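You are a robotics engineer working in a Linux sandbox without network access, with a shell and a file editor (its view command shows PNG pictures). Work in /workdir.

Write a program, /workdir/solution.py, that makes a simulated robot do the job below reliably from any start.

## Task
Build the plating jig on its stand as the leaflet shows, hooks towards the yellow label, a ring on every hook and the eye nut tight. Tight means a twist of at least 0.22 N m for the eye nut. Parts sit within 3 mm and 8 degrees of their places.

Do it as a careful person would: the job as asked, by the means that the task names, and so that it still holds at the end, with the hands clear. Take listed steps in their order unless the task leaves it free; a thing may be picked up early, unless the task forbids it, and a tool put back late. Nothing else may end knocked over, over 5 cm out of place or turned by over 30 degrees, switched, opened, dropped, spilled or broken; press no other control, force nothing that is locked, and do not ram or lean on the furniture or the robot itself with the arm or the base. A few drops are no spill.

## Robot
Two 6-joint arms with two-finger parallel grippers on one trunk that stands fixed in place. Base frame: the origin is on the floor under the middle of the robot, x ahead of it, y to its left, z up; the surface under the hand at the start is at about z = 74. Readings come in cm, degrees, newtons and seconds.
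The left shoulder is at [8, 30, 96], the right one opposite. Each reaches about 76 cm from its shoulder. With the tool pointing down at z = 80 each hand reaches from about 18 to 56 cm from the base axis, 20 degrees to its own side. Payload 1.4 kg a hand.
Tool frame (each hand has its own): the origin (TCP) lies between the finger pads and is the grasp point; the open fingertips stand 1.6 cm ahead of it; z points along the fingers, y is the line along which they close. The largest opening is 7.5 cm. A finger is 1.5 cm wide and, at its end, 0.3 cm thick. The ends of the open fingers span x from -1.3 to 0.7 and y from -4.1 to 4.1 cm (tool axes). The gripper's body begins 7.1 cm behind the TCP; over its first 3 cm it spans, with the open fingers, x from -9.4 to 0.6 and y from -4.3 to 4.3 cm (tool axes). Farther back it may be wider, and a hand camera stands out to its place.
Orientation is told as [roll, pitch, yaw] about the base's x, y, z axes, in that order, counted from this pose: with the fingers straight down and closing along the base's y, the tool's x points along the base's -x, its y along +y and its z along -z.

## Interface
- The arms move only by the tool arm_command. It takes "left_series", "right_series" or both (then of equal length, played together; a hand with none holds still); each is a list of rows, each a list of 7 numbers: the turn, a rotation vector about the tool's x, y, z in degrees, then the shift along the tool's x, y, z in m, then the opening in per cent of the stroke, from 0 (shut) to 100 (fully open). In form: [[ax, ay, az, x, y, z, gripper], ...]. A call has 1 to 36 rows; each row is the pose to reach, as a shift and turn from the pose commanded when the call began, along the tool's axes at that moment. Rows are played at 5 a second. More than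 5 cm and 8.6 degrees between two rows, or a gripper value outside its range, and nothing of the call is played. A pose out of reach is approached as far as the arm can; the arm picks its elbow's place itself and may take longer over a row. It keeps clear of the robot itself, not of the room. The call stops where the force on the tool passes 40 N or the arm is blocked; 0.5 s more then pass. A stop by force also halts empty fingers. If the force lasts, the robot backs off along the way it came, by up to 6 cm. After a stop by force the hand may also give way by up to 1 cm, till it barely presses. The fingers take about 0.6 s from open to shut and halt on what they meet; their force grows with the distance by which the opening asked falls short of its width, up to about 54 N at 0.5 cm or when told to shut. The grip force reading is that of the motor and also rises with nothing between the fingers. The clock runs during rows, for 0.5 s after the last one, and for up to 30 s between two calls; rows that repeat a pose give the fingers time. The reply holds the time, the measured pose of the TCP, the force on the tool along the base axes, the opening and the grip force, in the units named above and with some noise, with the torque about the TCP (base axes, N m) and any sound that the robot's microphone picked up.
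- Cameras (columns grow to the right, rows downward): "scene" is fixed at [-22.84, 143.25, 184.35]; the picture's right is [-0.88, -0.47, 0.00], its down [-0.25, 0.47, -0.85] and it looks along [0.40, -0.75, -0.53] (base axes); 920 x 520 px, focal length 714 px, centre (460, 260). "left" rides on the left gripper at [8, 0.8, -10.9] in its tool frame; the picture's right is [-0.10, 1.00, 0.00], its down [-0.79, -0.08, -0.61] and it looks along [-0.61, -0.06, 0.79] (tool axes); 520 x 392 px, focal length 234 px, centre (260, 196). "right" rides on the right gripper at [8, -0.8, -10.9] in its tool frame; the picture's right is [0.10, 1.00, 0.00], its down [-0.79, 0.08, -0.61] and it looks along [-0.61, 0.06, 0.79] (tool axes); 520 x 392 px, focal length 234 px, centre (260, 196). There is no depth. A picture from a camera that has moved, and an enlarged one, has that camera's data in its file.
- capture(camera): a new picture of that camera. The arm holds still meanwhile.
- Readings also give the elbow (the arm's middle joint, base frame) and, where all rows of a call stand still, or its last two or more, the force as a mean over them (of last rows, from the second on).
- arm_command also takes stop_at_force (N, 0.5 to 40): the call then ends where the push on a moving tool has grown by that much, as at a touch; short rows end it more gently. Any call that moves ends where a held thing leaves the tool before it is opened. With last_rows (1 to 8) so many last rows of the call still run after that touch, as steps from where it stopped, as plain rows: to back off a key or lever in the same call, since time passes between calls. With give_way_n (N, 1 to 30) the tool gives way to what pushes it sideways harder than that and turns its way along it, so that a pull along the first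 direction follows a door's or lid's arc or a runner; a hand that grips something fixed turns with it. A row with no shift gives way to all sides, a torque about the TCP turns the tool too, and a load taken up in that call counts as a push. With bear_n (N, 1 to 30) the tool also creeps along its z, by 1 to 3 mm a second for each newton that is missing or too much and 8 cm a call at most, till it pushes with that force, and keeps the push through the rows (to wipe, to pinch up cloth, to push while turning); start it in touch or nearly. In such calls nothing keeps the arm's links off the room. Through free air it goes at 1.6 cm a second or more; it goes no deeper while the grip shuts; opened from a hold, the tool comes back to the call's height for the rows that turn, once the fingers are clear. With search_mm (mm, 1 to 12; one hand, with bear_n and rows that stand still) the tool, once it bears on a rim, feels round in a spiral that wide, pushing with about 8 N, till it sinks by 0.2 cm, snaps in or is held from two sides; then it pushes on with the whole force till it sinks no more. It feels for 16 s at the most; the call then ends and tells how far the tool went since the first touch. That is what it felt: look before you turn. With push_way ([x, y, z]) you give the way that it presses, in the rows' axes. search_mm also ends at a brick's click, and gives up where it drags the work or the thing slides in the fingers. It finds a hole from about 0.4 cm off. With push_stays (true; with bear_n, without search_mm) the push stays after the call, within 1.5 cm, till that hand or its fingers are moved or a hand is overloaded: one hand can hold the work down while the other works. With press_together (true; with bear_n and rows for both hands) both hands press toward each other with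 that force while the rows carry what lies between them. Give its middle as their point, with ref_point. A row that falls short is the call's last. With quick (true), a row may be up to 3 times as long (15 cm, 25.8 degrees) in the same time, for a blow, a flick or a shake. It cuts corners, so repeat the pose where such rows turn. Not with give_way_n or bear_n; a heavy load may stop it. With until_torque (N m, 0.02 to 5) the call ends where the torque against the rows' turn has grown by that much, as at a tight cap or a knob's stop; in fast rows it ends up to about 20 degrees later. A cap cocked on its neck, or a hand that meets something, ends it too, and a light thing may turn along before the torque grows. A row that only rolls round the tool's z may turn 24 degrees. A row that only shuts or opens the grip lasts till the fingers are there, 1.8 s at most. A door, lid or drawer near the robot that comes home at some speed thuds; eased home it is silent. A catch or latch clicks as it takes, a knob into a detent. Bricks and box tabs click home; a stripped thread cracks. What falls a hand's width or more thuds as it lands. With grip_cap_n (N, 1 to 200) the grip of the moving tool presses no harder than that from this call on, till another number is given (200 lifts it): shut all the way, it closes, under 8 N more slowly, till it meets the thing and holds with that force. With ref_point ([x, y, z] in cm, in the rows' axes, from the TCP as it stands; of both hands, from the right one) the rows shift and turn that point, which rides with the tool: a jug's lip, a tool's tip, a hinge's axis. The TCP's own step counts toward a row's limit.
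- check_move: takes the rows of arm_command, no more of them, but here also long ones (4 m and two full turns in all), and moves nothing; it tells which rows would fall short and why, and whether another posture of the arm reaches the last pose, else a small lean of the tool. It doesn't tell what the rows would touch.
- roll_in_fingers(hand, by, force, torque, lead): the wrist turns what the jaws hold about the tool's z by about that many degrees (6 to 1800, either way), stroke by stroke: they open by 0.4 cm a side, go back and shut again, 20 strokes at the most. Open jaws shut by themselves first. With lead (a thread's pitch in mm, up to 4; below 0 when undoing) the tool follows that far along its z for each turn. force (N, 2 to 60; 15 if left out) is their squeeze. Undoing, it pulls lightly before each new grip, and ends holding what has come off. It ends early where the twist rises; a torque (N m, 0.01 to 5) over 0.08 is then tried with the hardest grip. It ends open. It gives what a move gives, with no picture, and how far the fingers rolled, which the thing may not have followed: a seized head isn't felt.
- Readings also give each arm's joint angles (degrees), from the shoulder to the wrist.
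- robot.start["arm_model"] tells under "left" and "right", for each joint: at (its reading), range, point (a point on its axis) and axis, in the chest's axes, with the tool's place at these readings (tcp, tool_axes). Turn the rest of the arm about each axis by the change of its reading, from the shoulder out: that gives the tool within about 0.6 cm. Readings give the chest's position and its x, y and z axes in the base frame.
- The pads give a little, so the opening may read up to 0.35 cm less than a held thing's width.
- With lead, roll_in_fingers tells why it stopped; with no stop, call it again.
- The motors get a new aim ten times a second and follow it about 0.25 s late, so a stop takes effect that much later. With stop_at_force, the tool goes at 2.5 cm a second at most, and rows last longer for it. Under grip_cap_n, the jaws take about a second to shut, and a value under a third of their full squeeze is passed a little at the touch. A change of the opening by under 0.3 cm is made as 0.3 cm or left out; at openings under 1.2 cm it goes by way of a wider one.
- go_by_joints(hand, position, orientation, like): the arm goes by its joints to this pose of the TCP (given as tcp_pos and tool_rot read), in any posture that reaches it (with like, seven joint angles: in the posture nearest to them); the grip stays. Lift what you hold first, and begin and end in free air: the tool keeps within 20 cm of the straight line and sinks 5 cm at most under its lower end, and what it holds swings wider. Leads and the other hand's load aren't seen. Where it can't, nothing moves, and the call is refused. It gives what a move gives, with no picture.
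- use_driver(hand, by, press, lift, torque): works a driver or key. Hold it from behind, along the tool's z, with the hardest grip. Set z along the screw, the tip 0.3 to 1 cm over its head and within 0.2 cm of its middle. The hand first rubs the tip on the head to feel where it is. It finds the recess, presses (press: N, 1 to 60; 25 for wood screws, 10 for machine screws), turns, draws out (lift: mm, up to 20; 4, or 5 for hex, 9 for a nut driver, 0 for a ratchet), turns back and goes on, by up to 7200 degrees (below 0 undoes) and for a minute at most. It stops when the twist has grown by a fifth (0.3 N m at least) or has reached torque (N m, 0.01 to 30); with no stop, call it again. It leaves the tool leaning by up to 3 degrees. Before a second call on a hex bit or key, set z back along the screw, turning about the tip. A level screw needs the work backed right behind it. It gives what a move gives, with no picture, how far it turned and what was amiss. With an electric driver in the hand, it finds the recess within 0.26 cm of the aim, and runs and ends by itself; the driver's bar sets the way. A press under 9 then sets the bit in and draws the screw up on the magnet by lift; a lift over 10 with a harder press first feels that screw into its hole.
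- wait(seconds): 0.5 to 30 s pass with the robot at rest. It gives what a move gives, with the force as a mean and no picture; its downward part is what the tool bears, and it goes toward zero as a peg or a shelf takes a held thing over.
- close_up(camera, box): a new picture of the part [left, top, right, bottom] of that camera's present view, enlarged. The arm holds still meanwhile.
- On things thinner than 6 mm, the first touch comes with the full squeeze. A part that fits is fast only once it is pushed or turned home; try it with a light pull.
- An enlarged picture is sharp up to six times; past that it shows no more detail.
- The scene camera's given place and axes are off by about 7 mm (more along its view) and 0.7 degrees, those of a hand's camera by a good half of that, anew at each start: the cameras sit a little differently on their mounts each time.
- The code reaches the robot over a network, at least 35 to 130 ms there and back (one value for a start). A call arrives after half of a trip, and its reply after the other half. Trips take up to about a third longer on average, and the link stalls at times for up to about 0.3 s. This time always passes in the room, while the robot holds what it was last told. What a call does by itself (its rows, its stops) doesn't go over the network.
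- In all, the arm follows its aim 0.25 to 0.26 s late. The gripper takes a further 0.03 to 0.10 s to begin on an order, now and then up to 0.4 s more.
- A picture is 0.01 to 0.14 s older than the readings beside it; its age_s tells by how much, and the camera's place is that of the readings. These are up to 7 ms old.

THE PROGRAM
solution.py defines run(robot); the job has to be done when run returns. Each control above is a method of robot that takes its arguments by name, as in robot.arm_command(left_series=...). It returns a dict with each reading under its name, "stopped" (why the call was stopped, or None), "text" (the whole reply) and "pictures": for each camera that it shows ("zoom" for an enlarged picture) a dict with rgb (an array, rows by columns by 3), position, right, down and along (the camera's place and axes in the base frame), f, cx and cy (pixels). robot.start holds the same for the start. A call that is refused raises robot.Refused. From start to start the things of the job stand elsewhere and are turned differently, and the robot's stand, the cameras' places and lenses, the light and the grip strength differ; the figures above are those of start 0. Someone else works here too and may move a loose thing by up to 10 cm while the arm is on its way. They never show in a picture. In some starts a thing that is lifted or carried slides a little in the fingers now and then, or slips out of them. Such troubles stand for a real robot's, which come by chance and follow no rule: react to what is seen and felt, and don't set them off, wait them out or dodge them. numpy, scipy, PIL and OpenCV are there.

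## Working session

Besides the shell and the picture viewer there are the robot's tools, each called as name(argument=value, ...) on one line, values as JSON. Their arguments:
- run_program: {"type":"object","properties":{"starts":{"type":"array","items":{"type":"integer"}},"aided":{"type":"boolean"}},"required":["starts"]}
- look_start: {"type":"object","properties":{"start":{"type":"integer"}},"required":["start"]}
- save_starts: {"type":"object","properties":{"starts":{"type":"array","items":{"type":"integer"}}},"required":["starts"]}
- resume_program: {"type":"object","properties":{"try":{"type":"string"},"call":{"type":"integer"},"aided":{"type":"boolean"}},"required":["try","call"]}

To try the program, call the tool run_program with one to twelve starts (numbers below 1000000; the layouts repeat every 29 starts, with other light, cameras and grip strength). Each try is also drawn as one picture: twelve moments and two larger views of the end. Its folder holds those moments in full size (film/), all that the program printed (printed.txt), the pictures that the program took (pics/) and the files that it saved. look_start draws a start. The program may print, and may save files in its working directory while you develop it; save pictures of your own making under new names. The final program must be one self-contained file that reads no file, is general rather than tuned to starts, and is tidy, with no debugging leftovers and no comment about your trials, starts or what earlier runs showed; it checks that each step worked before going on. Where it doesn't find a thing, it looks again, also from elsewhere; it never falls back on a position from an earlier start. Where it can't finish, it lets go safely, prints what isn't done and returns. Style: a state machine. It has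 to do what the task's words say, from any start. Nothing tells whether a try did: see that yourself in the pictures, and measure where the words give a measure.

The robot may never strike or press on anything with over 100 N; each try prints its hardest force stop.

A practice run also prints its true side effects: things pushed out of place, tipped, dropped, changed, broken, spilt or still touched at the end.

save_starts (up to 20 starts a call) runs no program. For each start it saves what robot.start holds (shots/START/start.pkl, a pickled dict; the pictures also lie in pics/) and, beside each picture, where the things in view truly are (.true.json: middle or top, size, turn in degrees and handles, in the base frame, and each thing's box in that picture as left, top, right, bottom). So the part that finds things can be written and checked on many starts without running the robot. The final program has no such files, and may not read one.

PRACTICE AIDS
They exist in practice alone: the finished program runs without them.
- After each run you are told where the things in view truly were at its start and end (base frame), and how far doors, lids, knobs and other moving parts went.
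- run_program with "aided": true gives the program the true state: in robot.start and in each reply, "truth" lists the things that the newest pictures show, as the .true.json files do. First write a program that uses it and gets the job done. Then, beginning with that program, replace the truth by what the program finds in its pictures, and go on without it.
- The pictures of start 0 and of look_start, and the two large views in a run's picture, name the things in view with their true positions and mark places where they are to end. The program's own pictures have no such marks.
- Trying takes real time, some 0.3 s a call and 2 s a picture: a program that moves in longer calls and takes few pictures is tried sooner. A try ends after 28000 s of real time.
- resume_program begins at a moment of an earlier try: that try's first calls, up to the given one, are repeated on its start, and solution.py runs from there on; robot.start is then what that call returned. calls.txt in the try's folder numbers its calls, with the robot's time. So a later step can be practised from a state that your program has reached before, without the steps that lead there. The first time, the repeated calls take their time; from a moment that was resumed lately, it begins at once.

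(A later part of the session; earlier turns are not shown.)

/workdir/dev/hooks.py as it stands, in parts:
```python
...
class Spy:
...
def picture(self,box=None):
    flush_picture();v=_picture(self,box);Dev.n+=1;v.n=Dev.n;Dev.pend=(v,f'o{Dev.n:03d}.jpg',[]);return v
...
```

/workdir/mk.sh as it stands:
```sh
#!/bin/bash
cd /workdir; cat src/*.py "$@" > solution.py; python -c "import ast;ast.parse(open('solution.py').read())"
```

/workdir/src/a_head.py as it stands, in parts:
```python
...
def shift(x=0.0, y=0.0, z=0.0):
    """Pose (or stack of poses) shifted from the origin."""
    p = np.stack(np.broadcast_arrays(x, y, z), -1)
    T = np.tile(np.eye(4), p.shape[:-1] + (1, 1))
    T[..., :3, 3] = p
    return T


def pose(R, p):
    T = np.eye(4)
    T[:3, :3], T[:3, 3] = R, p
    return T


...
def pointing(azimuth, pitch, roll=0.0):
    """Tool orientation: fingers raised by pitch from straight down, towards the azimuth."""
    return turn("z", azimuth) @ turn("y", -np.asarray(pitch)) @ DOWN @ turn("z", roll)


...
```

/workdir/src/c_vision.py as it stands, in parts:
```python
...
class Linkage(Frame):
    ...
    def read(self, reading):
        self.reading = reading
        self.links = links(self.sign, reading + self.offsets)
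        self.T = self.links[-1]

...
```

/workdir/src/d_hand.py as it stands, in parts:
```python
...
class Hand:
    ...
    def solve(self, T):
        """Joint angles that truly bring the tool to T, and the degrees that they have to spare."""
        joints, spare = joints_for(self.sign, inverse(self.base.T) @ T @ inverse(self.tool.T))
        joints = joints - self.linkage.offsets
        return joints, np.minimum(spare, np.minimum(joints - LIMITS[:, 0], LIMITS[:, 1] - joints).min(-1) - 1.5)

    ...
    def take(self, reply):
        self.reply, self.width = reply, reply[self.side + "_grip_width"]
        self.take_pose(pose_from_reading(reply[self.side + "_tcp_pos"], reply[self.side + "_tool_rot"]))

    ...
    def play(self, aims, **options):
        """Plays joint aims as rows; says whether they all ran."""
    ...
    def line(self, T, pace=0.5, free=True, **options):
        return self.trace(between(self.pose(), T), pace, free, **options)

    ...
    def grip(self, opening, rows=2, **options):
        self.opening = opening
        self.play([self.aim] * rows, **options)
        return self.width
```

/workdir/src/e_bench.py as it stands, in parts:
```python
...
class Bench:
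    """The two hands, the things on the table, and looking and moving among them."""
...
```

```bash
cd /workdir && cat src/d_hand.py && cat dev/hooks.py && cat dev/x1.py
```

```text
# ---------------------------------------------------------------- moving an arm

STROKE = 7.5
PLAY = np.array([0.2, 0.03, 0.05, 0.06, 0.08, 0.18])
FRICTION_BAND = np.array([0.5, 0.6, 1.0, 1.0, 0.9, 1.0]) + PLAY


class Slipped(Trouble):
    """The held thing has left the fingers."""


def pose_from_reading(position, angles):
    roll, pitch, yaw = angles
    return shift(*position) @ turn("z", yaw) @ turn("y", pitch) @ turn("x", roll) @ DOWN


def camera_from_picture(picture):
    u, _, v = np.linalg.svd(np.array([picture["right"], picture["down"], picture["along"]]).T)
    return pose(u @ v, picture["position"])


def between(A, B, spacing=1.0):
    """Poses on the straight way from A to B, A left out."""
    distance, angle = apart(A, B)
    step, count = step_of(inverse(A) @ B), int(max(distance, angle / 3) / spacing) + 1
    return np.array([A @ nudge(step * k / count) for k in range(1, count + 1)])


class Hand:
    """One arm. Each joint trails its aim by a bias plus a friction band; both are learnt and led by."""

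    def __init__(self, robot, belief, side):
        start = robot.start
        self.robot, self.belief, self.side, self.sign = robot, belief, side, SIDES[side]
        self.origin = shift(*start["chest position"]) @ shift(6, 30 * self.sign)
        read = pose_from_reading(start[side + "_tcp_pos"], start[side + "_tool_rot"])
        self.reading = joints_for(self.sign, inverse(self.origin) @ read)[0]
        self.joints, self.aim, self.heading = self.reading.copy(), self.reading.copy(), np.zeros(6)
        self.lag = np.c_[np.zeros(6), FRICTION_BAND]
        self.lag_doubt = np.tile(np.diag([0.5, 0.2]) ** 2, (6, 1, 1))
        self.mount = inverse(read) @ camera_from_picture(start["pictures"][side])
        self.base = Frame(belief, None, self.origin, spread(0.8, 1.0))
        self.linkage = Linkage(belief, self.base, self.sign, self.joints)
        self.tool = Frame(belief, self.linkage, np.eye(4), self.wobble())
        self.camera = Frame(belief, self.tool, self.mount, spread(0.4, 0.5))
        self.opening = self.width = STROKE
        self.shapes, self.cast, self.wood_seen = {}, np.zeros(3), 0
        self.load, self.reply = None, start

    def wobble(self):
        """Covariance of the part of the tool's pose error that changes with every move."""
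        T = self.linkage.world()
        effect = np.kron(np.eye(2), T[:3, :3].T) @ self.linkage.own_effect(T[:3, 3])
        return effect @ effect.T * math.radians(0.16) ** 2 + spread(0.09, 0.15)

    def pose(self):
        return self.tool.world()

    def frames(self, joints):
        """World frames of the links and of the tool at these joint angles."""
        frames = [self.base.T @ link for link in links(self.sign, joints + self.linkage.offsets)]
        return frames[:-1] + [frames[-1] @ self.tool.T]

    def solve(self, T):
        """Joint angles that truly bring the tool to T, and the degrees that they have to spare."""
        joints, spare = joints_for(self.sign, inverse(self.base.T) @ T @ inverse(self.tool.T))
        joints = joints - self.linkage.offsets
        return joints, np.minimum(spare, np.minimum(joints - LIMITS[:, 0], LIMITS[:, 1] - joints).min(-1) - 1.5)

    def parts(self):
        """Shapes and poses of the hand and the arm, as they hide things."""
        width = round(self.width, 1)
        if width not in self.shapes:
            self.shapes[width] = hand_shape(width)
        frames = self.frames(self.joints)
        return [(self.shapes[width], frames[-1])] + [(shape, frames[k]) for k, shape in LINK_SHAPES.items()]

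    def take_pose(self, read):
        reading = joints_for(self.sign, inverse(self.origin) @ read)[0]
        moved = np.linalg.norm(reading - self.reading)
        self.joints, self.reading = np.clip(self.joints, reading - PLAY, reading + PLAY), reading
        self.linkage.read(self.joints)
        if moved > 0.25:
            self.belief.fade(self.tool, math.exp(-moved / 25) * (1 - 0.15 * min(moved / 2, 1)), self.wobble())

    def take(self, reply):
        self.reply, self.width = reply, reply[self.side + "_grip_width"]
        self.take_pose(pose_from_reading(reply[self.side + "_tcp_pos"], reply[self.side + "_tool_rot"]))

    def picture(self, box=None):
        reply = self.robot.capture(camera=self.side) if box is None else self.robot.close_up(camera=self.side, box=box)
        picture = reply["pictures"][self.side if box is None else "zoom"]
        self.take_pose(camera_from_picture(picture) @ inverse(self.mount))
        return View(picture, self.camera, self.cast)

    def play(self, aims, **options):
        """Plays joint aims as rows; says whether they all ran."""
        poses = list(links(self.sign, np.vstack([self.aim, aims]))[-1])
        rows = poses[:1]
        for T in poses[1:]:
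            distance, angle = apart(rows[-1], T)
            rows += [T] if distance < 4.8 and angle < 8.2 else list(between(rows[-1], T, 2.5))
        for first in range(0, len(rows) - 1, 36):
            steps = [step_of(inverse(rows[first]) @ T) for T in rows[first + 1:first + 37]]
            series = [[*np.degrees(step[3:]).tolist(), *(step[:3] / 100).tolist(), self.opening / STROKE * 100]
                      for step in steps]
            try:
                self.take(self.robot.arm_command(**{self.side + "_series": series}, **options))
            except self.robot.Refused as refusal:
                raise Trouble(f"a move was refused: {refusal}") from refusal
            if self.reply["stopped"]:
                self.aim, self.heading = self.reading.copy(), np.zeros(6)
                self.lag_doubt[:, 0, 0] += 0.25
                self.check_load()
                return False
            self.aim = joints_for(self.sign, rows[first + len(steps)])[0]
        self.check_load()
        return True

    def check_load(self):
        if self.load is not None and self.opening == 0 and self.width < 0.08:
            raise Slipped(f"the {self.load.kind} slipped out")

    def follow(self, path, pace=1.0, free=True, **options):
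        """Runs along joint angles; pace 1 is about 17 cm a second. Only free moves teach the lags."""
        path = np.vstack([self.joints, path])
        path = np.vstack([np.linspace(a, b, int(np.abs(b - a).max() / 3) + 2)[:-1] for a, b in zip(path, path[1:])]
                         + [path[-1:]])
        tools = links(self.sign, path)[-1]
        spans = [max(d / 3.5, a / 6.5) for d, a in map(apart, tools, tools[1:])]
        clock = np.r_[0, np.cumsum(np.maximum(spans, np.abs(np.diff(path, axis=0)).max(1) / 7))]
        count = int(clock[-1] / pace + 2.3 * min(1.0, math.sqrt(clock[-1] / pace))) + 1
        speeds = np.minimum(np.minimum(np.arange(count) + 1, count - np.arange(count) - 0.4) / 3, 1)
        goals = np.array([np.interp(np.cumsum(speeds) / speeds.sum() * clock[-1], clock, q) for q in path.T]).T
        aims, turned_at, before = [], self.joints.copy(), self.joints
        for goal in goals:
            moving = np.abs(goal - turned_at) > 0.05
            self.heading = np.where(moving, np.sign(goal - turned_at), self.heading)
            turned_at = np.where(moving, goal, turned_at)
            aims.append(goal + self.lag[:, 0] + self.heading * self.lag[:, 1])
        ran = self.play(np.clip(aims + aims[-1:], LIMITS[:, 0] + 0.5, LIMITS[:, 1] - 0.5), **options)
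        if ran and free:
            self.learn_lag(np.maximum(np.abs(goals[-1] - before), np.abs(self.joints - before)))
        return ran

    def learn_lag(self, travel):
        self.lag_doubt[:, 0, 0] += 0.03 ** 2 + (0.006 * np.linalg.norm(travel)) ** 2
        for k in np.flatnonzero(travel > 0.08):
            row = np.array([1, self.heading[k]])
            gain = self.lag_doubt[k] @ row / (row @ self.lag_doubt[k] @ row + 0.06 ** 2)
            self.lag[k] += gain * np.clip(self.aim[k] - self.joints[k] - row @ self.lag[k], -1, 1)
            self.lag_doubt[k] += np.diag([0, 0.01 ** 2]) - np.outer(gain, row @ self.lag_doubt[k])

    def trace(self, poses, pace=0.5, free=True, **options):
        path, spare = self.solve(np.asarray(poses))
        if spare.min() < -1.0:
            raise Trouble("a pose is out of reach")
        return self.follow(path, pace, free, **options)

    def line(self, T, pace=0.5, free=True, **options):
        return self.trace(between(self.pose(), T), pace, free, **options)

    def settle(self, T, tolerance=0.08, pace=0.5):
        """Goes to T through free air and corrects until the readings agree."""
        for _ in range(4):
            distance, angle = apart(self.pose(), T)
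            if distance < tolerance and angle < 6 * tolerance:
                break
            if not self.line(T, pace):
                raise Trouble(f"the arm was stopped: {self.reply['stopped']}")

    def grip(self, opening, rows=2, **options):
        self.opening = opening
        self.play([self.aim] * rows, **options)
        return self.width


# ================= practice hooks =================
import pickle, time, os, traceback
np.set_printoptions(precision=2, suppress=True, linewidth=200)
class Dev: n=0; calls=0; t=0; log=[]; view=None; bench=None; pend=None; verbose='norings'
def six(T): return step_of(T)*[1,1,1,57.296,57.296,57.296]
def say(*a): print(f'[{Dev.t:.0f}s c{Dev.calls}]',*a,flush=True)
class Spy:
    def __init__(s,robot): s.r=robot;s.start=robot.start;s.Refused=robot.Refused
    def __getattr__(s,name):
        f=getattr(s.r,name)
        def call(**kw):
            r=f(**kw);Dev.calls+=1;Dev.t=r.get('time',Dev.t)
            if r.get('stopped'): say('STOPPED',r['stopped'])
            for line in r.get('text','').split('\n'):
                if any(w in line.lower() for w in('sound','heard','microphone')): say('  ',line)
            if 'truth' in r: Dev.truth=r['truth']
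            return r
        return call
def flush_picture():
    if Dev.pend is None: return
    view,name,marks=Dev.pend;Dev.pend=None
    im=np.ascontiguousarray(view.rgb[:,:,::-1].astype(np.uint8))
    for px,col in marks:
        for p in px: cv2.circle(im,(int(p[0]),int(p[1])),1,col,-1) if 0 else cv2.rectangle(im,(int(p[0]),int(p[1])),(int(p[0]),int(p[1])+1),col,-1)
    cv2.imwrite(name,np.ascontiguousarray(im[::-1,::-1]),[1,88])
_picture=Hand.picture
def picture(self,box=None):
    flush_picture();v=_picture(self,box);Dev.n+=1;v.n=Dev.n;Dev.pend=(v,f'o{Dev.n:03d}.jpg',[]);return v
Hand.picture=picture
_fit=Bench.fit
def fit(self,view,thing,*a,**k):
    r=_fit(self,view,thing,*a,**k);f=thing.last_fit
    if r is not None:
        if Dev.pend and Dev.pend[0] is view:
            view.refresh();Dev.pend[2].append((view.project(outline(view,thing.shape,thing.world() if r else f.pose,self.hiders(thing),7)[0]),(255,0,255) if r else (0,0,255)))
        if view.focal>280 and Dev.verbose and not (thing.kind in RING_KINDS and Dev.verbose=='norings'): say(f'  p{getattr(view,"n",0)} {thing.kind} {"ok" if r else "NO"} q{f.quality:.2f} n{f.count} s{f.surprise:.0f}',f.step*[1,1,1,57.3,57.3,57.3])
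    return r
Bench.fit=fit
def report(bench):
    for t in bench.things:
        if t.kind not in RING_KINDS: say(t.kind,six(t.world()))
    for h in bench.hands: say(h.side,h.linkage.offsets,six(h.base.T),'lag',h.lag.T.ravel(),'cast',h.cast)
SPOTS=[(58,12),(40,-15),(36,15),(56,-18),(36,48),(62,48)]
def run(robot):
    robot=Spy(robot);b=Bench(robot);t0=time.process_time()
    for h in b.hands:
        h.line(shift(-8,0,14)@h.pose(),1);b.park(h)
    for rnd in range(2):
      for x,y in SPOTS:
        if not b.missing() and rnd: break
        h=b.hands[y<0];P=np.array([x,y,TABLE]);b.park(b.hands[y>=0])
        T=b.viewpoint(h,P,(38,52),(40,75) if x>45 else (60,80),(-30,30))
        if T is None: say('no view',x,y);continue
        b.travel(h,T);b.scan(h);say('scan',Dev.n,x,y,b.missing(),time.process_time()-t0)
    report(b)
    if b.missing(): return
    # positioning test
    h=b.hands[0];b.park(b.hands[1]);st=b.all_of('stand')[0]
    top=st.world()@shift(z=STUD_TOP);T0=top@shift(-3,0,3)@pointing(0,58);b.travel(h,T0);Dev.verbose=False
    for d in [(0,0,0),(0,.2,0),(0,-.1,0),(.2,-.1,0),(0,0,0),(0,0,-.3),(0,0,-1),(0,.1,-1),(0,0,0),(-.1,0,.1),(0,0,-2),(0,0,0)]:
        T=shift(*d)@T0;e=[]
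        for k in range(3): h.line(T);e.append(apart(h.pose(),T))
        before=inverse(st.world())@h.pose();r=b.look(h,[st],carry(top,[[0,0,0],[0,0,-5]]))
        say(d,np.ravel(e),r,six(inverse(st.world())@h.pose()@inverse(before)@shift(z=26))-[0,0,26,0,0,0])
    say(h.lag.T);flush_picture()
```

```bash
cd /workdir && cat src/e_bench.py
```

```text
# ---------------------------------------------------------------- finding things

ON_TABLE = spread(0.7, 0.7, 0.02, 0.1, 0.1, 8.0)
IN_SLOT = spread(0.15, 0.08, 0.04, 2.0, 5.0, 2.0)
WANTED = {"stand": 1, "leaflet": 1, "tube": 3, "bar": 3, "nut": 1, "washer": 1, "rack": 1}
FACING_ROBOT = ("stand", "leaflet", "rack")


def resting(kind, fallen=False):
    """Poses in which a kind of thing rests on a level at z = 0."""
    flat = [shift(z=0.21) @ turn("y", 90)]
    upright = {"tube": [shift(z=TUBE_LENGTH / 2)], "washer": [shift(z=WASHER_HEIGHT / 2)]}
    toppled = {"tube": [shift(z=1.4) @ turn("x", 90)], "nut": [shift(z=1.2) @ turn("y", 101)],
               "bar": [shift(z=HUB_HEIGHT) @ turn("x", 180), shift(z=1.4) @ turn("y", 90)]}
    poses = flat if kind in RING_KINDS else upright.get(kind, [np.eye(4)])
    return poses + toppled.get(kind, []) if fallen else poses


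class Template:
    """Points on a resting thing that show its paints, and points beside it that should not."""

    def __init__(self, kind, rest):
        self.kind, self.rest = kind, rest
        parts = [(SHAPES[ring], T) for ring, T in RING_SLOTS[::-1]] if kind == "rack" else [(SHAPES[kind], rest)]
        inner, paints = [], []
        for shape, T in parts:
            for points, paint in shape.pieces:
                count = 1 if paint == "mirror" else int(6 + np.ptp(points, axis=0).max())
                mix = RANDOM.dirichlet(np.full(len(points), 0.12 if count > 1 else 50), count)
                inner += list(carry(T, 0.9 * mix @ points + 0.1 * points.mean(0)))
                paints += ["steel" if paint == "mirror" else paint] * count
            if shape.wire:
                line = carry(T, shape.wire[0][::3])
                line = line[line[:, 2] > 2.6] if kind == "rack" else line
                inner, paints = inner + list(line), paints + [shape.wire[2]] * len(line)
        self.inner, self.paints = np.array(inner), np.array(paints)
        self.source = np.repeat(np.arange(len(inner)), 12)
        room = 0.4 + parts[0][0].slim
        outer = self.inner[self.source] + RANDOM.normal(size=(len(self.source), 3)) * room * [1.5, 1.5, 0.5]
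        distance = np.min([shape.distance(carry(inverse(T), outer)) for shape, T in parts], 0)
        beside = RANDOM.permutation(np.flatnonzero((distance > 0.7 * room) & (outer[:, 2] > 0)))[:len(inner) + 20]
        self.outer, self.source = outer[beside], self.source[beside]

    def likeness(self, view, places):
        """How well the picture matches at each place: x, y and yaw on the table."""
        T = shift(places[:, 0], places[:, 1], TABLE) @ turn("z", places[:, 2])
        inner, outer = view.project(carry(T, self.inner)), view.project(carry(T, self.outer))
        score = np.zeros(len(places))
        for paint in set(self.paints):
            image, own = view.paint_map(paint, 1), self.paints == paint
            weight = 0.25 if paint == "steel" and self.kind == "bar" else 1.0
            seen = (lookup(image, inner[:, own]) * view.inside(inner[:, own], 0)).mean(1)
            score += weight * (seen - lookup(image, outer[:, own[self.source]]).mean(1))
        if self.kind in FACING_ROBOT:
            return score / len(set(self.paints))
        return score * (0.4 + 0.6 * ramp(lookup(view.paint_map("table", 8), outer).mean(1), 0.1, 0.4))

    def guesses(self, view, known):
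        """Likely poses, best first, grown from pixels of the first paint that no known thing explains."""
        paint = self.paints[0]
        shown = view.paint_map(paint, 1) > 0.5
        if self.kind not in FACING_ROBOT:
            shown &= view.paint_map(paint, 16) < 0.7
        pixels = RANDOM.permutation(np.argwhere(shown))[:6000, ::-1] + 0.5
        ground = view.on_level(pixels, TABLE)
        pixels = pixels[(ground[:, 0] > 15) & (np.linalg.norm(ground - view.eye, axis=1) < 150)]
        for shape, T in known:
            pixels = pixels[np.isinf(first_hits(view, pixels, shape, T)).all(1)]
        if len(pixels) < 5:
            return []
        _, cell, crowd = np.unique(pixels // 12, axis=0, return_inverse=True, return_counts=True)
        chance = (0.1 + lookup(view.paint_map("table", 16), pixels[None])[0]) / crowd[cell.ravel()] ** 0.7
        pixels = RANDOM.choice(pixels, 2500, p=chance / chance.sum())
        anchors = RANDOM.choice(self.inner[self.paints == paint], len(pixels))
        widest = 12 if self.kind in FACING_ROBOT else 180
        yaws = RANDOM.uniform(-widest, widest, len(pixels))
        places = np.c_[(view.on_level(pixels, TABLE + anchors[:, 2:])
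                        - carry(turn("z", yaws), anchors[:, None])[:, 0])[:, :2], yaws]
        sway = 40 / SHAPES[self.kind].radius
        for size in (1.0, 0.6, 0.4, 0.25, 0.15, 0):
            score = self.likeness(view, places) - (places[:, 0] < 15) - (places[:, 0] > 95)
            places, score, best = places[np.argsort(-score)], np.sort(score)[::-1], []
            while len(places) and len(best) < 8 and score[0] > 0.15:
                best.append(places[0])
                far = np.linalg.norm(places[:, :2] - places[0, :2], axis=1) > 2.0
                places, score = places[far], score[far]
            if not best:
                return []
            places = np.repeat(best, 80, 0) + RANDOM.normal(size=(80 * len(best), 3)) * size * [1, 1, sway]
            if self.kind == "bar":
                places[::3, 2] += 180
            places = np.vstack([best, places])
        best = np.array(best)
        best = best[self.likeness(view, best) > (0.15 if self.kind == "rack" else 0.28)]
        return [shift(x, y, TABLE) @ turn("z", yaw) @ self.rest for x, y, yaw in best]


class Bench:
    """The two hands, the things on the table, and looking and moving among them."""

    def __init__(self, robot):
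        self.belief, self.things, self.templates = Belief(), [], {}
        self.hands = [Hand(robot, self.belief, side) for side in SIDES]
        self.chest = shift(*robot.start["chest position"]) @ shift(6)
        for hand in self.hands:
            view = View(robot.start["pictures"][hand.side], hand.camera, hand.cast)
            self.learn_cast(hand, view)
            self.fit_fingers(hand, view)

    def all_of(self, kind):
        return [thing for thing in self.things if thing.kind == kind and not thing.lost]

    def solids(self, *left_out):
        return [(thing.shape, thing.world()) for thing in self.things if not thing.lost and thing not in left_out]

    def hiders(self, *left_out):
        return self.solids(*left_out) + [part for hand in self.hands for part in hand.parts()]

    # ------------------------------------------------------------ looking

    def learn_cast(self, hand, view):
        seen, cast = colour_cast(view)
        if seen > hand.wood_seen:
            hand.wood_seen, hand.cast, view.cast, view.maps = seen, cast, cast, {}

    def fit_fingers(self, hand, view):
        shape, T = hand.parts()[0]
        fit = Fit(view, shape, T, self.solids(), self.belief.relative(hand.tool, hand.camera, T[:3, 3])[1])
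        if fit.quality > 0.7 and fit.surprise < 25:
            self.belief.absorb(hand.tool, hand.camera, fit)

    def fit(self, view, thing, least=0.5):
        """Fits a thing in a picture and takes the fit in if it is good: True, False, or None if too little shows."""
        view.refresh()
        T = thing.world()
        prior = self.belief.relative(thing, view.frame, T[:3, 3])[1]
        fit = Fit(view, thing.shape, T, self.hiders(thing), prior)
        thing.last_fit = fit
        if fit.count < 14:
            return None
        good = fit.quality > least - 0.1 * (thing.kind in RING_KINDS) and fit.surprise < 30
        if good:
            self.belief.absorb(thing, view.frame, fit)
        return good

    def zoom_box(self, hand, points, margin):
        """The part of a hand's picture that holds the points with a margin in cm; None if that is all of it."""
        picture = hand.robot.start["pictures"][hand.side]
        view = View(picture, hand.camera, hand.cast)
        pixels = view.project(points)
        pad = margin * view.focal / np.maximum(view.local(points)[:, 2:], 5)
        low, high = np.clip((pixels - pad).min(0), 0, view.size), np.clip((pixels + pad).max(0), 0, view.size)
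        size = view.size * max(((high - low) / view.size).max(), 1 / 5)
        corner = np.clip((low + high - size) / 2, 0, view.size - size)
        return None if size[0] > 0.85 * view.size[0] else np.r_[corner, corner + size].round().astype(int).tolist()

    def look(self, hand, things, points=None, margin=1.2):
        """One enlarged picture of the things (or of these points), and for each whether it was there."""
        if points is None:
            points = np.vstack([carry(thing.world(), thing.shape.corners) for thing in things])
        view = hand.picture(self.zoom_box(hand, points, margin))
        return [self.fit(view, thing) for thing in things]

    def missing(self):
        counts = dict(WANTED, **{kind: 4 for kind in RING_KINDS if self.all_of("rack")})
        return [kind for kind, count in counts.items() if len(self.all_of(kind)) < count]

    def scan(self, hand, fallen=False):
        """A wide picture: refits what is known and looks for what is missing."""
        view = hand.picture()
        self.learn_cast(hand, view)
        for thing in self.things:
            if not thing.lost and thing.kind != "rack":
                self.fit(view, thing, 0.65)
        for kind in self.missing():
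            for index, rest in enumerate(resting(kind, fallen)):
                if (kind, index) not in self.templates:
                    self.templates[kind, index] = Template(kind, rest)
                view.refresh()
                if kind in self.missing():
                    guesses = [inverse(view.camera) @ T for T in self.templates[kind, index].guesses(view, self.hiders())]
                    for seen in guesses[:5]:
                        if kind in self.missing():
                            self.try_guess(hand, view, kind, rest, hand.camera.world() @ seen)

    def try_guess(self, hand, view, kind, rest, T):
        """Accepts a guessed thing if it has room and its outline fits, also in an enlarged picture."""
        ground = T @ inverse(rest)
        T = shift(ground[0, 3], ground[1, 3], TABLE) @ turn("z", math.degrees(math.atan2(ground[1, 0], ground[0, 0]))) @ rest
        middle = carry(T, SHAPES[kind].middle)[None] if kind != "bar" else T[None, :3, 3]
        if any(shape.distance(carry(inverse(place), middle))[0] < 0.6 for shape, place in self.solids()):
            return
        axes = np.kron(np.eye(2), rest[:3, :3].T)
        axes[:, 5] *= 3 if kind == "nut" else 1
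        saved = self.belief.snapshot()
        found = [Thing(self.belief, kind, None, T, axes @ ON_TABLE @ axes.T)]
        if kind == "rack":
            self.belief.reset(found[0], spread(0.4, 0.4, 0.02, 0.1, 0.1, 2.5))
            found += [Thing(self.belief, ring, found[0], slot, IN_SLOT) for ring, slot in RING_SLOTS[::-1]]
        self.things += found
        if not (self.confirm_rack(hand, found) if kind == "rack" else self.confirm(hand, view, found[0])):
            del self.things[-len(found):]
            self.belief.restore(saved)

    def confirm(self, hand, view, thing):
        view.refresh()
        T = thing.world()
        if thing.kind in FACING_ROBOT:
            return self.fit(view, thing, 0.65) and thing.last_fit.count > 60
        shown, whole = (len(outline(view, thing.shape, T, others, 2.0)[0]) for others in (self.hiders(thing), []))
        if shown < 0.7 * whole or view.inside(view.project(carry(T, thing.shape.corners)), 0).mean() < 0.8:
            return False
        if whole > 100:
            fit = Fit(view, thing.shape, T, self.hiders(thing), self.belief.relative(thing, view.frame, T[:3, 3])[1])
            if fit.quality < 0.45:
                return False
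        return self.look(hand, [thing])[0] and thing.last_fit.quality > 0.62

    def confirm_rack(self, hand, found):
        seen = self.look(hand, found[1:])
        return all(seen[:4]) and sum(map(bool, seen)) >= 9

    # ------------------------------------------------------------ keeping clear

    def clearance(self, hand, joints, opening=None, load=None, left_out=(), reach=3.0):
        """Least room round arm and hand at each set of joint angles; load is a kind and its pose in the tool."""
        frames = hand.frames(np.atleast_2d(joints))
        balls = hand_balls(max(hand.width, hand.opening) if opening is None else opening, hand.sign)
        if load is not None:
            carried = load_balls(load[0])
            balls = np.vstack([balls, np.c_[carry(load[1], carried[:, :3]), carried[:, 3:]]])
        groups = [(frames[-1], balls)] + [(frames[k], part) for k, part in ARM_BALLS.items()]
        centres = np.concatenate([carry(T, part[:, :3]) for T, part in groups], 1)
        radii = np.broadcast_to(np.concatenate([part[:, 3] + part[:, 4] for _, part in groups]), centres.shape[:2])
        room = np.minimum(centres[..., 2] - TABLE - radii, reach)
        solids = self.solids(*left_out) + [(CHEST, self.chest)]
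        for shape, T in solids + self.unknown_space():
            local = carry(inverse(T), centres)
            near = (np.abs(local - shape.middle) - shape.corners[-1] + shape.middle).max(-1) < radii + reach
            if near.any():
                room[near] = np.minimum(room[near], shape.distance(local[near]) - radii[near])
        other = self.hands[hand is self.hands[0]]
        frames = other.frames(other.joints)
        theirs = np.vstack([np.c_[carry(T, part[:, :3]), part[:, 3]] for T, part in (
            (frames[-1], np.array([(0, 0, -1, 5.0), (-4.4, 0, -7, 8.0), (-4.4, 0, -16, 4.5), (8, 0, -12, 3.0)])),
            (frames[1], np.array([(0, 0, 0, 6.0), (0, 0, 7, 5.0)])), *((frames[k], part) for k, part in ARM_BALLS.items()))])
        gaps = (cdist(centres.reshape(-1, 3), theirs[:, :3]) - theirs[:, 3] - 3.0).min(1).reshape(room.shape)
        return np.minimum(room, gaps - radii).min(1)

    def unknown_space(self):
        """Room that may hold tall things which have not been found yet."""
        depth = 41 if not self.all_of("stand") else 58 if not self.all_of("leaflet") else None
        fog = [] if depth is None else [(FOG, shift(depth, 0, TABLE))]
        return fog + ([(MIST, shift(z=TABLE))] if self.missing() else [])

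    def route(self, hand, goal, margin=1.5):
        """Waypoints in joint angles to the goal: the shortest free way on a random map."""
        load = None if hand.load is None else (hand.load.kind, hand.load.T)

        def room(joints):
            return self.clearance(hand, joints, load=load, left_out=[hand.load])

        ends = np.array([hand.joints, goal])
        at_ends = room(ends)

        def free(a, b):
            way = np.linspace(a, b, int(np.abs(b - a) @ [1, 1, 0.8, 0.5, 0.4, 0.25] / 1.2) + 2)
            needed = np.minimum((at_ends - 0.15 + 0.08 * cdist(way, ends)).min(1), margin)
            return np.all(room(way) >= needed)

        if free(*ends):
            return ends[1:]
        for width in (12, 20, 35, 50):
            nodes = ends[0] + RANDOM.uniform(-0.1, 1.1, (120, 1)).clip(0, 1) * (ends[1] - ends[0])
            nodes = nodes + RANDOM.normal(size=(120, 6)) * width * RANDOM.uniform(0.4, 1.2, (120, 1)) - [0, width / 2, 0, 0, 0, 0]
            nodes = nodes[hand.solve(hand.frames(nodes)[-1])[1] > 3]
            nodes = np.vstack([ends, nodes[(room(nodes) > margin + 0.5) & (np.abs(nodes[:, 0]) < 100) & (nodes[:, 2] > 25)]])
            lengths = cdist(*[nodes * [1, 1, 0.8, 0.6, 0.6, 0.4]] * 2) + 10
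            lengths[0, 1] = lengths[1, 0] = 0
            checked = set()
            for _ in range(80):
                total, before = shortest_path(lengths, indices=1, return_predecessors=True)
                if np.isinf(total[0]):
                    break
                way = [0]
                while way[-1] != 1:
                    way.append(before[way[-1]])
                for a, b in zip(way, way[1:]):
                    if (a, b) not in checked and not free(nodes[a], nodes[b]):
                        lengths[a, b] = lengths[b, a] = 0
                        break
                    checked.add((a, b))
                else:
                    return nodes[way[1:]]
        raise Trouble("no free way")

    def travel(self, hand, T):
        goal, spare = hand.solve(T)
        if spare < 0:
            raise Trouble("a pose is out of reach")
        if not hand.follow(self.route(hand, goal), 0.8 if hand.load is not None else 1.0):
            raise Trouble(f"the arm was stopped: {hand.reply['stopped']}")

    def park(self, hand):
        if np.abs(PARKED - hand.joints).max() > 5:
            self.travel(hand, hand.frames(PARKED)[-1])

    def viewpoint(self, hand, target, distances, elevations=(40, 75), azimuths=(-70, 70), thing=None):
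        """A free tool pose from which the camera sees the target, and the way there in degrees; None if none."""
        count = 300
        offset = target - hand.origin[:3, 3]
        azimuth = math.degrees(math.atan2(offset[1], offset[0])) + RANDOM.uniform(*azimuths, count)
        elevation = RANDOM.uniform(*elevations, count)
        sight = turn("z", azimuth) @ turn("y", elevation)
        eyes = target - sight[:, :3, 0] * RANDOM.uniform(*distances, (count, 1))
        poses = shift(*eyes.T) @ pointing(azimuth, 68 - elevation) @ shift(*-hand.camera.T[:3, 3])
        joints, spare = hand.solve(poses)
        usable = np.flatnonzero(spare > 5)
        usable = usable[np.argsort(np.abs(joints[usable] - hand.joints).max(1))][:80]
        for k in usable[self.clearance(hand, joints[usable]) > 2] if len(usable) else []:
            ray = target[None] - eyes[k]
            if all(np.all(shape.depths(carry(inverse(T), eyes[k]), ray @ T[:3, :3]) > 0.9) for shape, T in self.solids(thing)):
                return poses[k]
        return None


FOG = Shape([(block((0, 60), (-70, 70), (0, 27)), "unknown")])
MIST = Shape([(block((18, 100), (-70, 110), (0, 7)), "unknown")])
PARKED = np.array([-30.0, -45, 120, 72, 90, 0])
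```

```bash
cd /workdir && ls runs runs/013* && cat dev/x2.py && ls start0/pics && python -c "
import pickle
l=pickle.load(open('dev/lay.pkl','rb'))
print(type(l)); 
k=list(l)[0]; print(k); import pprint; pprint.pprint(l[k])
"
```

```text
runs:
002_start1
004_start9
005_start3
006_start3
007_start3
007_start32
008_start3
008_start32
009_start3
010_start24
010_start3
011_start24
012_start24
013_start24

runs/013_start24:
calls.txt
film
film.png
l.pkl
pics
printed.txt
solution.py
def run(robot):
    robot=Spy(robot);b=Bench(robot);h=b.hands[1]
    h.line(shift(0,0,12)@h.pose(),1);h.line(shift(55,-32,103)@pointing(0,55),1)
    q0=h.aim.copy();L=[]
    def go(tag,aims):
        h.play(np.array([q0+a for a in aims]));L.append((tag,h.aim-q0,h.reading-q0,Dev.t,h.reply['right_ft_force']))
    S=np.array([1,1,-1,1,1,1.])
    go('r',[S*1.5,S*3]);go('r',[S*2,S*0,S*-1,S*-2,S*-3])
    for a in np.arange(-3,1.1,.2): go('up',[S*a])
    for k in range(3): go('hold',[S*1.0]*4)
    for a in np.arange(1,-2.1,-.2): go('down',[S*a])
    for a in (2,-2,0,1.5,-1,2,2.3,2.6,2.7): go('jump',[S*a]);go('hold',[S*a]*2)
    for rep in range(3):
      for amp in (1.6,2.5):
        go('r',[S*2.5*(-1)**rep]*2);go('dither',[S*amp*(1-k/8)*(-1)**k for k in range(9)])
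    pickle.dump(L,open('l.pkl','wb'))
000_left.json
000_left.png
000_right.json
000_right.png
000_scene.json
000_scene.png
<class 'dict'>
0
{'hook bar': [[36.0, 34.7, -101.0], [50.9, 41.0, 101.0], [71.5, 35.9, -39.0]],
 'large ring': [[46.4, -13.7, -90.0],
                [50.2, -13.7, -90.0],
                [54.4, -13.7, -90.0],
                [59.0, -13.7, -90.0]],
 'small ring': [[46.0, -29.3, -90.0], [50.2, -29.3, -90.0]],
 'spacer tube': [[46.6, 21.9, 49.0], [66.3, -5.4, -152.0], [41.3, -6.6, 170.0]],
 'triangle ring': [[46.2, -21.5, -90.0],
                   [50.4, -21.5, -90.0],
                   [54.6, -21.5, -90.0],
                   [58.8, -21.5, -90.0]]}
```

View /workdir/start0/pics/000_scene.png

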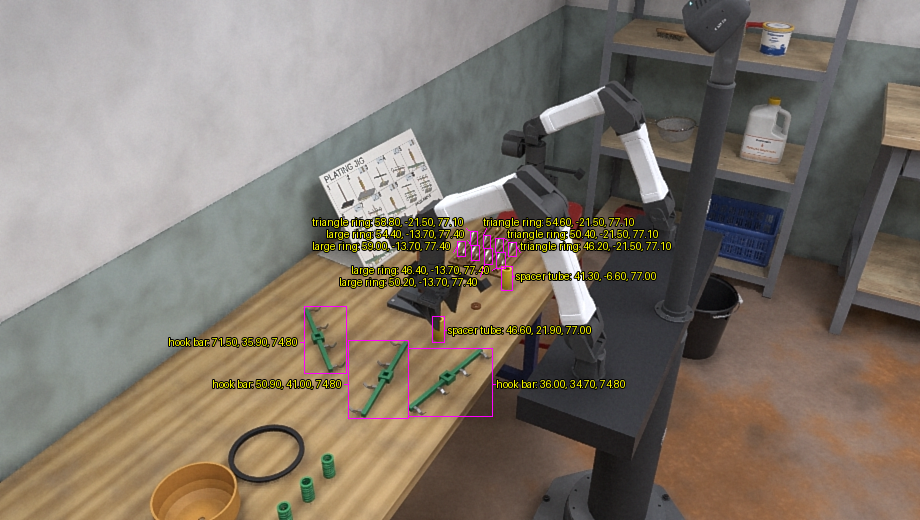

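```bash
cd /workdir && for d in runs/*; do echo $d $(stat -c %y $d/printed.txt | cut -c12-19) $(tail -1 $d/calls.txt | cut -c1-100); done; python -c "
import pickle,numpy as np
np.set_printoptions(precision=2,suppress=True,linewidth=200)
L=pickle.load(open('runs/013_start24/l.pkl','rb'))
for t,a,r,tt,f in L: print(t,'%.1f'%a[0],r*[1,1,-1,1,1,1],f)
"
```

```text
runs/002_start1
runs/004_start9 23:47:04 9 0.7 s close_up
runs/005_start3 23:48:52 11 1.1 s close_up
runs/006_start3 00:01:25 88 83.5 s close_up
runs/007_start3 00:05:26 7 10.8 s close_up
runs/007_start32 00:05:14 3 1.5 s arm_command
runs/008_start3 00:06:17 86 218.7 s arm_command
runs/008_start32 00:06:19 85 213.2 s arm_command
runs/009_start3 00:33:46 63 84.0 s close_up
runs/010_start24 00:48:17 1 2.3 s arm_command
runs/010_start3 00:48:17 1 2.2 s arm_command
runs/011_start24 00:50:20 46 84.6 s capture
runs/012_start24 00:53:09 82 99.8 s close_up
runs/013_start24 00:54:25 74 82.9 s arm_command
r 3.0 [2.74 1.84 1.82 1.87 1.93 1.91] [-3.9, -0.2, -1.2]
r -3.0 [-2.73 -1.35 -1.43 -1.28 -1.88 -1.9 ] [4.2, 0.5, 1.6]
up -3.0 [-2.77 -1.4  -1.5  -1.49 -2.24 -2.18] [4.4, 0.0, 1.7]
up -2.8 [-2.75 -1.35 -1.58 -1.52 -2.22 -2.17] [4.7, 0.3, 1.3]
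up -2.6 [-2.57 -1.42 -1.73 -1.7  -2.24 -2.18] [3.1, -0.4, 1.7]
up -2.4 [-2.6  -1.45 -1.86 -1.79 -2.29 -2.14] [2.1, -1.2, 1.3]
up -2.2 [-2.44 -1.37 -1.7  -1.62 -2.13 -2.12] [2.1, 0.5, 0.1]
up -2.0 [-2.43 -1.38 -1.7  -1.62 -2.12 -2.11] [0.9, 0.4, 0.0]
up -1.8 [-2.27 -1.35 -1.72 -1.67 -2.09 -2.02] [0.6, -1.3, -0.4]
up -1.6 [-2.21 -1.34 -1.75 -1.71 -2.12 -2.04] [0.5, 0.2, 0.2]
up -1.4 [-1.89 -1.29 -1.65 -1.66 -2.11 -2.04] [-0.4, -0.1, -0.2]
up -1.2 [-1.65 -1.37 -1.77 -1.7  -1.89 -1.96] [-1.3, 0.4, -1.8]
up -1.0 [-1.48 -1.35 -1.77 -1.73 -1.86 -1.81] [-1.2, -1.0, -1.0]
up -0.8 [-1.32 -1.33 -1.68 -1.67 -1.74 -1.67] [-2.5, -1.0, -1.8]
up -0.6 [-0.95 -1.3  -1.64 -1.49 -1.24 -1.43] [-2.9, -0.6, -1.8]
up -0.4 [-0.89 -1.23 -1.39 -1.21 -1.13 -1.24] [-4.1, -0.5, -3.0]
up -0.2 [-0.89 -1.24 -1.31 -1.02 -1.25 -1.19] [-4.3, 0.1, -2.3]
up 0.0 [-0.57 -1.01 -1.28 -1.04 -0.93 -0.81] [-4.1, -1.3, -1.7]
up 0.2 [-0.42 -0.92 -1.28 -1.05 -0.84 -0.62] [-3.7, -0.5, -1.9]
up 0.4 [-0.01 -0.63 -0.97 -0.83 -0.24 -0.56] [-5.5, 0.2, -0.8]
up 0.6 [ 0.07 -0.55 -0.99 -0.85 -0.12 -0.35] [-4.5, -0.4, -1.7]
up 0.8 [ 0.18 -0.1  -0.19  0.01 -0.21 -0.36] [-3.2, -0.8, -1.9]
up 1.0 [ 0.45  0.02 -0.09  0.16 -0.1   0.18] [-4.2, -0.6, -2.2]
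hold 1.0 [ 0.5   0.03 -0.05  0.18  0.    0.31] [-3.9, 0.8, -2.2]
hold 1.0 [0.51 0.05 0.01 0.22 0.02 0.32] [-4.2, -1.1, -1.0]
hold 1.0 [ 0.53  0.03 -0.04  0.1   0.03  0.33] [-3.4, -0.8, -1.8]
down 1.0 [ 0.53  0.05 -0.03  0.08  0.03  0.33] [-4.1, -0.8, -1.9]
down 0.8 [ 0.53  0.05 -0.01  0.1   0.03  0.33] [-3.6, -0.7, -1.8]
down 0.6 [ 0.47  0.05  0.04  0.15 -0.1   0.24] [-2.0, 0.3, -1.0]
down 0.4 [ 0.34  0.02  0.04  0.19 -0.12  0.23] [-2.5, -0.2, -0.2]
down 0.2 [ 0.18  0.05  0.11  0.22 -0.18  0.19] [-0.1, 0.3, 0.0]
down 0.0 [ 0.18  0.03  0.1   0.24 -0.1   0.25] [-0.4, 1.0, -0.1]
down -0.2 [ 0.12 -0.01  0.02  0.09 -0.23  0.16] [-1.5, 0.7, -0.4]
down -0.4 [ 0.02 -0.02 -0.    0.09 -0.22  0.16] [0.6, 0.6, 0.3]
down -0.6 [-0.34  0.01  0.12  0.19 -0.28  0.13] [1.8, 0.8, 0.8]
down -0.8 [-0.41 -0.    0.1   0.18 -0.2  -0.02] [2.1, 0.8, 0.8]
down -1.0 [-0.65  0.01  0.06  0.15 -0.3  -0.16] [1.7, 0.7, 0.8]
down -1.2 [-0.75 -0.11 -0.05 -0.05 -0.28 -0.21] [4.1, 0.2, 1.5]
down -1.4 [-1.1  -0.14 -0.35 -0.3  -0.55 -0.52] [3.7, 0.6, 1.8]
down -1.6 [-1.32 -0.13 -0.31 -0.26 -0.89 -0.75] [3.9, -0.1, 1.0]
down -1.8 [-1.48 -0.09 -0.28 -0.26 -1.03 -0.84] [3.4, 0.0, 1.2]
down -2.0 [-1.8  -0.42 -1.14 -0.86 -1.41 -1.29] [4.6, 0.7, 2.0]
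jump 2.0 [1.81 0.77 0.95 0.51 0.58 0.77] [-4.2, 0.6, -1.9]
hold 2.0 [1.92 0.87 0.92 1.06 1.2  1.35] [-4.3, -0.3, -1.9]
jump -2.0 [-1.71 -0.04 -0.58  0.06 -0.32 -0.59] [4.1, -0.2, 1.2]
hold -2.0 [-1.89 -0.39 -0.72 -0.59 -1.04 -1.17] [4.3, -0.1, 1.4]
jump 0.0 [-0.33 -0.26 -0.64 -0.55 -0.75 -0.92] [-2.6, 0.7, -0.7]
hold 0.0 [-0.3  -0.24 -0.6  -0.53 -0.83 -0.9 ] [-2.0, 0.0, -1.4]
jump 1.5 [ 1.23  0.24 -0.11 -0.    0.36  0.56] [-4.1, -0.5, -2.0]
hold 1.5 [ 1.27  0.32 -0.04  0.17  0.81  0.87] [-4.2, 0.6, -2.2]
jump -1.0 [-0.78  0.28  0.04  0.24  0.03 -0.01] [4.8, -0.9, 1.5]
hold -1.0 [-0.84  0.26 -0.15  0.09 -0.12 -0.38] [4.7, 0.1, 1.1]
jump 2.0 [1.75 0.67 0.72 0.78 0.79 0.86] [-5.1, 0.5, -1.1]
hold 2.0 [1.86 0.79 0.76 1.09 1.27 1.27] [-3.6, -0.5, -2.1]
jump 2.3 [1.92 0.92 0.85 1.13 1.48 1.42] [-2.9, -0.2, -1.6]
hold 2.3 [1.92 0.94 0.85 1.12 1.48 1.42] [-4.5, -0.9, -2.2]
jump 2.6 [2.14 1.42 1.2  1.57 1.68 1.79] [-4.9, -0.9, -2.3]
hold 2.6 [2.14 1.48 1.34 1.74 1.66 1.85] [-5.1, -1.2, -1.9]
jump 2.7 [2.17 1.5  1.38 1.77 1.76 1.93] [-3.6, -0.7, -2.4]
hold 2.7 [2.19 1.46 1.29 1.61 1.78 1.94] [-4.7, -0.9, -1.7]
r 2.5 [2.19 1.5  1.4  1.69 1.78 1.94] [-4.6, 0.1, -2.2]
dither 0.0 [-0.14  1.22  0.67  0.9   0.51  0.52] [2.1, 0.0, 0.4]
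r 2.5 [2.02 1.34 0.79 1.05 1.16 1.48] [-4.9, 0.0, -2.1]
dither 0.0 [-0.15  1.01  0.31  0.46  0.27  0.28] [2.0, -0.7, 0.6]
r -2.5 [-2.42 -0.84 -0.92 -0.81 -1.55 -1.6 ] [3.9, 0.1, 2.3]
dither 0.0 [-0.11 -0.59 -0.8  -0.61 -0.54 -0.57] [-1.4, 0.2, 0.4]
r -2.5 [-2.48 -0.72 -1.21 -1.11 -1.69 -1.64] [4.5, -0.2, 1.1]
dither 0.0 [-0.01 -0.12 -0.26 -0.45 -0.21 -0.35] [-0.8, -0.8, -1.4]
r 2.5 [2.38 1.51 0.93 1.02 1.77 1.63] [-3.7, -0.5, -2.6]
dither 0.0 [-0.04  1.24  0.63  0.74  0.7   0.52] [3.8, 0.5, 0.2]
r 2.5 [2.22 1.31 0.78 0.87 1.44 1.53] [-3.9, -0.8, -1.7]
dither 0.0 [-0.15  0.99  0.28  0.45  0.25  0.34] [2.0, 0.6, -0.6]stat: cannot statx 'runs/002_start1/printed.txt': No such file or directory
tail: cannot open 'runs/002_start1/calls.txt' for reading: No such file or directory
```

```bash
cd /workdir && cat > /tmp/k.py <<'E'
import pickle,numpy as np
exec(open('src/a_head.py').read()); exec(open('src/b_shapes.py').read()); exec(open('src/c_vision.py').read()); exec(open('src/d_hand.py').read())
np.set_printoptions(precision=3,suppress=True,linewidth=200)
L=pickle.load(open('runs/008_start3/log.pkl','rb'))
print(type(L),len(L)); e=L[3]; print(type(e), e.keys() if isinstance(e,dict) else [type(x) for x in e])
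E
python /tmp/k.py; cat dev/e2.py; cat dev/base.py
```

```text
<class 'list'> 43
<class 'dict'> dict_keys(['tag', 'pic', 'T', 'g'])
def survey(side,n,seed):
    rng=np.random.default_rng(seed);out=[];S=np.array([53.8,8.5,80])
    while len(out)<n:
        g=SGN[side]
        P=np.array([rng.uniform(28,50),rng.uniform(8,34) if g>0 else rng.uniform(-25,5),rng.uniform(88,106)])
        T=pose(tool(rng.uniform(-90,90),rng.uniform(-10,60),rng.uniform(-90,90)),P);q=ik(side,T,6)
        if q is None: continue
        C=T@CAM[side];ok=True
        for d in ([5,7.5,-5],[5,-7.5,-5],[-5,7.5,-5],[-5,-7.5,-5],[0,0,10]):
            v=inv(C)@np.r_[S+d,1];u=v[:2]/v[2]*234+[260,196]
            if v[2]<5 or not(15<u[0]<505 and 10<u[1]<165): ok=False
        pts=(T@np.array([[0,0,2,1],[-9,6,-7,1],[-9,-6,-7,1],[9,0,-11,1],[0,6,-6,1],[0,-6,-6,1]]).T).T
        if ok and pts[:,0].max()<47 and pts[:,2].min()>86: out.append(q)
    return out
def run(robot):
    L=Arm(robot,'left');R=Arm(robot,'right');sc=robot.start['pictures']['scene']
    snap(L,'s');snap(R,'s')
    home={A.side:ik(A.side,A.T) for A in (L,R)}
    L.go(pose(tool(0,10),[36,30,98]))
    P=np.array([44,36,106.]);v=unit(P-sc['position'])
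    for g in (0,100):
      for kind in (0,1):
        best=None
        for z0 in ([1,-.2,0],[1,.3,0],[1,-.8,0],[1,.8,0]):
          z=unit(np.array(z0)-v*(v@z0))
          for w in (v,-v):
            T=pose(np.array([w,np.cross(z,w),z]).T if kind else np.array([np.cross(w,z),w,z]).T,P);q=ik('left',T)
            if q is not None and best is None: best=q
        if best is None: continue
        L.grip=g;goq(L,best,4)
        for c,h in ((-1.5,4),(-9,14)):
            r=zoom_at(robot,'scene',sc,L.T[:3,3]+L.T[:3,:3]@[0,0,c],h);LOG.append(dict(tag='hand',pic=r['pictures']['zoom'],T=L.T.copy(),g=g))
    for A in (L,R):
        for q in survey(A.side,16,1):
            goq(A,q,2);snap(A,'survey')
        goq(A,home[A.side])
    pickle.dump(LOG,open('log.pkl','wb'))
import math, pickle, time
import numpy as np, cv2
from scipy.spatial.transform import Rotation as Rot
DOWN=np.diag([-1.,1.,-1.])
def unit(v):
    v=np.asarray(v,float); return v/np.linalg.norm(v)
def rotv(v): return Rot.from_rotvec(np.asarray(v,float)).as_matrix()
def logr(R): return Rot.from_matrix(R).as_rotvec()
def rpy(r): return Rot.from_euler('xyz',r,degrees=True).as_matrix()@DOWN
def pose(R,p):
    T=np.eye(4);T[:3,:3]=R;T[:3,3]=p;return T
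def inv(T): return pose(T[:3,:3].T,-T[:3,:3].T@T[:3,3])
def tool(az,pitch,roll=0):
    return rotv([0,0,math.radians(az)])@rotv([0,-math.radians(pitch),0])@DOWN@rotv([0,0,math.radians(roll)])
LOG=[]
class Arm:
    def __init__(s,robot,side):
        s.r=robot;s.side=side;s.grip=100;s.take(robot.start);s.cmd=s.T.copy()
    def take(s,r):
        s.last=r
        s.T=pose(rpy(r[s.side+'_tool_rot']),r[s.side+'_tcp_pos']);s.q=np.array(r[s.side+'_joint angles'])
    def rows(s,T,step=3.,ang=6.,hold=0):
        D=inv(s.cmd)@T; w=logr(D[:3,:3])
        n=max(1,int(math.ceil(max(np.linalg.norm(D[:3,3])/step,np.degrees(np.linalg.norm(w))/ang))))
        rows=[list(np.degrees(w)*k/n)+list(D[:3,3]*k/n/100)+[s.grip] for k in range(1,n+1)]
        return [[float(x) for x in r] for r in rows+[rows[-1]]*hold]
    def go(s,T,step=3.,ang=6.,hold=0,**kw):
        r=s.r.arm_command(**{s.side+'_series':s.rows(T,step,ang,hold)},**kw)
        s.cmd=T.copy();s.take(r)
        LOG.append(dict(side=s.side,cmd=T.copy(),r={k:v for k,v in r.items() if k!='pictures'}))
        return r
    def err(s,T):
        return np.round(s.T[:3,3]-T[:3,3],2),np.round(np.degrees(logr(s.T[:3,:3]@T[:3,:3].T)),1)
def proj(p,P):
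    d=np.asarray(P,float)-p['position'];z=d@p['along']
    return np.stack([p['cx']+p['f']*(d@p['right'])/z,p['cy']+p['f']*(d@p['down'])/z],-1)
def zoom_at(robot,cam,p,P,half):
    u=proj(p,P);h=half*p['f']/((np.asarray(P)-p['position'])@p['along'])
    H,W=p['rgb'].shape[:2];a=W/H
    return robot.close_up(camera=cam,box=[int(max(0,u[0]-h*a)),int(max(0,u[1]-h)),int(min(W,u[0]+h*a)),int(min(H,u[1]+h))])
```

```bash
cd /workdir && cat > dev/x3.py <<'E'
def run(robot):
    robot=Spy(robot);b=Bench(robot);h=b.hands[1];L=[]
    def log(tag):
        r=h.reply;L.append((tag,h.aim.copy(),h.reading.copy(),{k:v for k,v in r.items() if k not in('pictures',)}))
    def raw(tag,rows,**k):
        h.take(robot.arm_command(right_series=rows,**k));log(tag)
    h.line(shift(0,0,12)@h.pose(),1);h.line(shift(55,-32,103)@pointing(0,55),1);log('at')
    for k in range(8): h.take(robot.wait(seconds=0.5));log('wait')
    for k in range(3): h.picture([200,150,300,225]);log('pic')
    for k in range(6): h.play([h.aim]);log('hold')
    rng=np.random.default_rng(1)
    # random free moves at several postures
    for base in (shift(55,-25,100)@pointing(10,55),shift(48,0,92)@pointing(10,70),shift(42,-22,86)@pointing(0,15),shift(50,5,102)@pointing(30,50,90)):
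        h.line(base,1);log('far');q0=h.solve(base)[0]
        for k in range(22):
            a=q0+rng.normal(size=6)*rng.choice([1,2,3]);n=rng.integers(2,5)
            h.play(np.vstack([np.linspace(h.aim,a,n+1)[1:],[a]*rng.integers(0,3)]) if 0 else np.vstack([np.linspace(h.aim,a,n+1)[1:],a,a]));log('rand')
    # force stop on the table
    h.line(shift(30,-10,92)@pointing(0,0),1);h.grip(0,4);h.line(shift(24,-8,80)@pointing(0,0),1);log('above')
    g=0
    raw('press',[[0,0,0,0,0,.005*k,g] for k in range(1,15)],stop_at_force=8);print(h.reply['text'])
    raw('zero',[[0,0,0,0,0,0,g]]*2)
    raw('up',[[0,0,0,0,0,-.01*min(k,3),g] for k in range(1,6)])
    raw('down',[[0,0,0,0,0,.01*min(k,2),g] for k in range(1,6)])
    raw('bear',[[0,0,0,0,0,0,g]]*15,bear_n=5);print(h.reply['text'])
    raw('zero',[[0,0,0,0,0,0,g]]*2)
    raw('up',[[0,0,0,0,0,-.01*min(k,3),g] for k in range(1,6)])
    for k in range(2):
        h.take(robot.go_by_joints(hand='right',position=[26,-12,90+k],orientation=[0,0,0]));log('gbj');print(h.reply['text'])
        raw('zero',[[0,0,0,0,0,0,g]]*2)
    pickle.dump(L,open('l.pkl','wb'))
E
./mk.sh dev/hooks.py dev/x3.py
```

```text
(no output)
```

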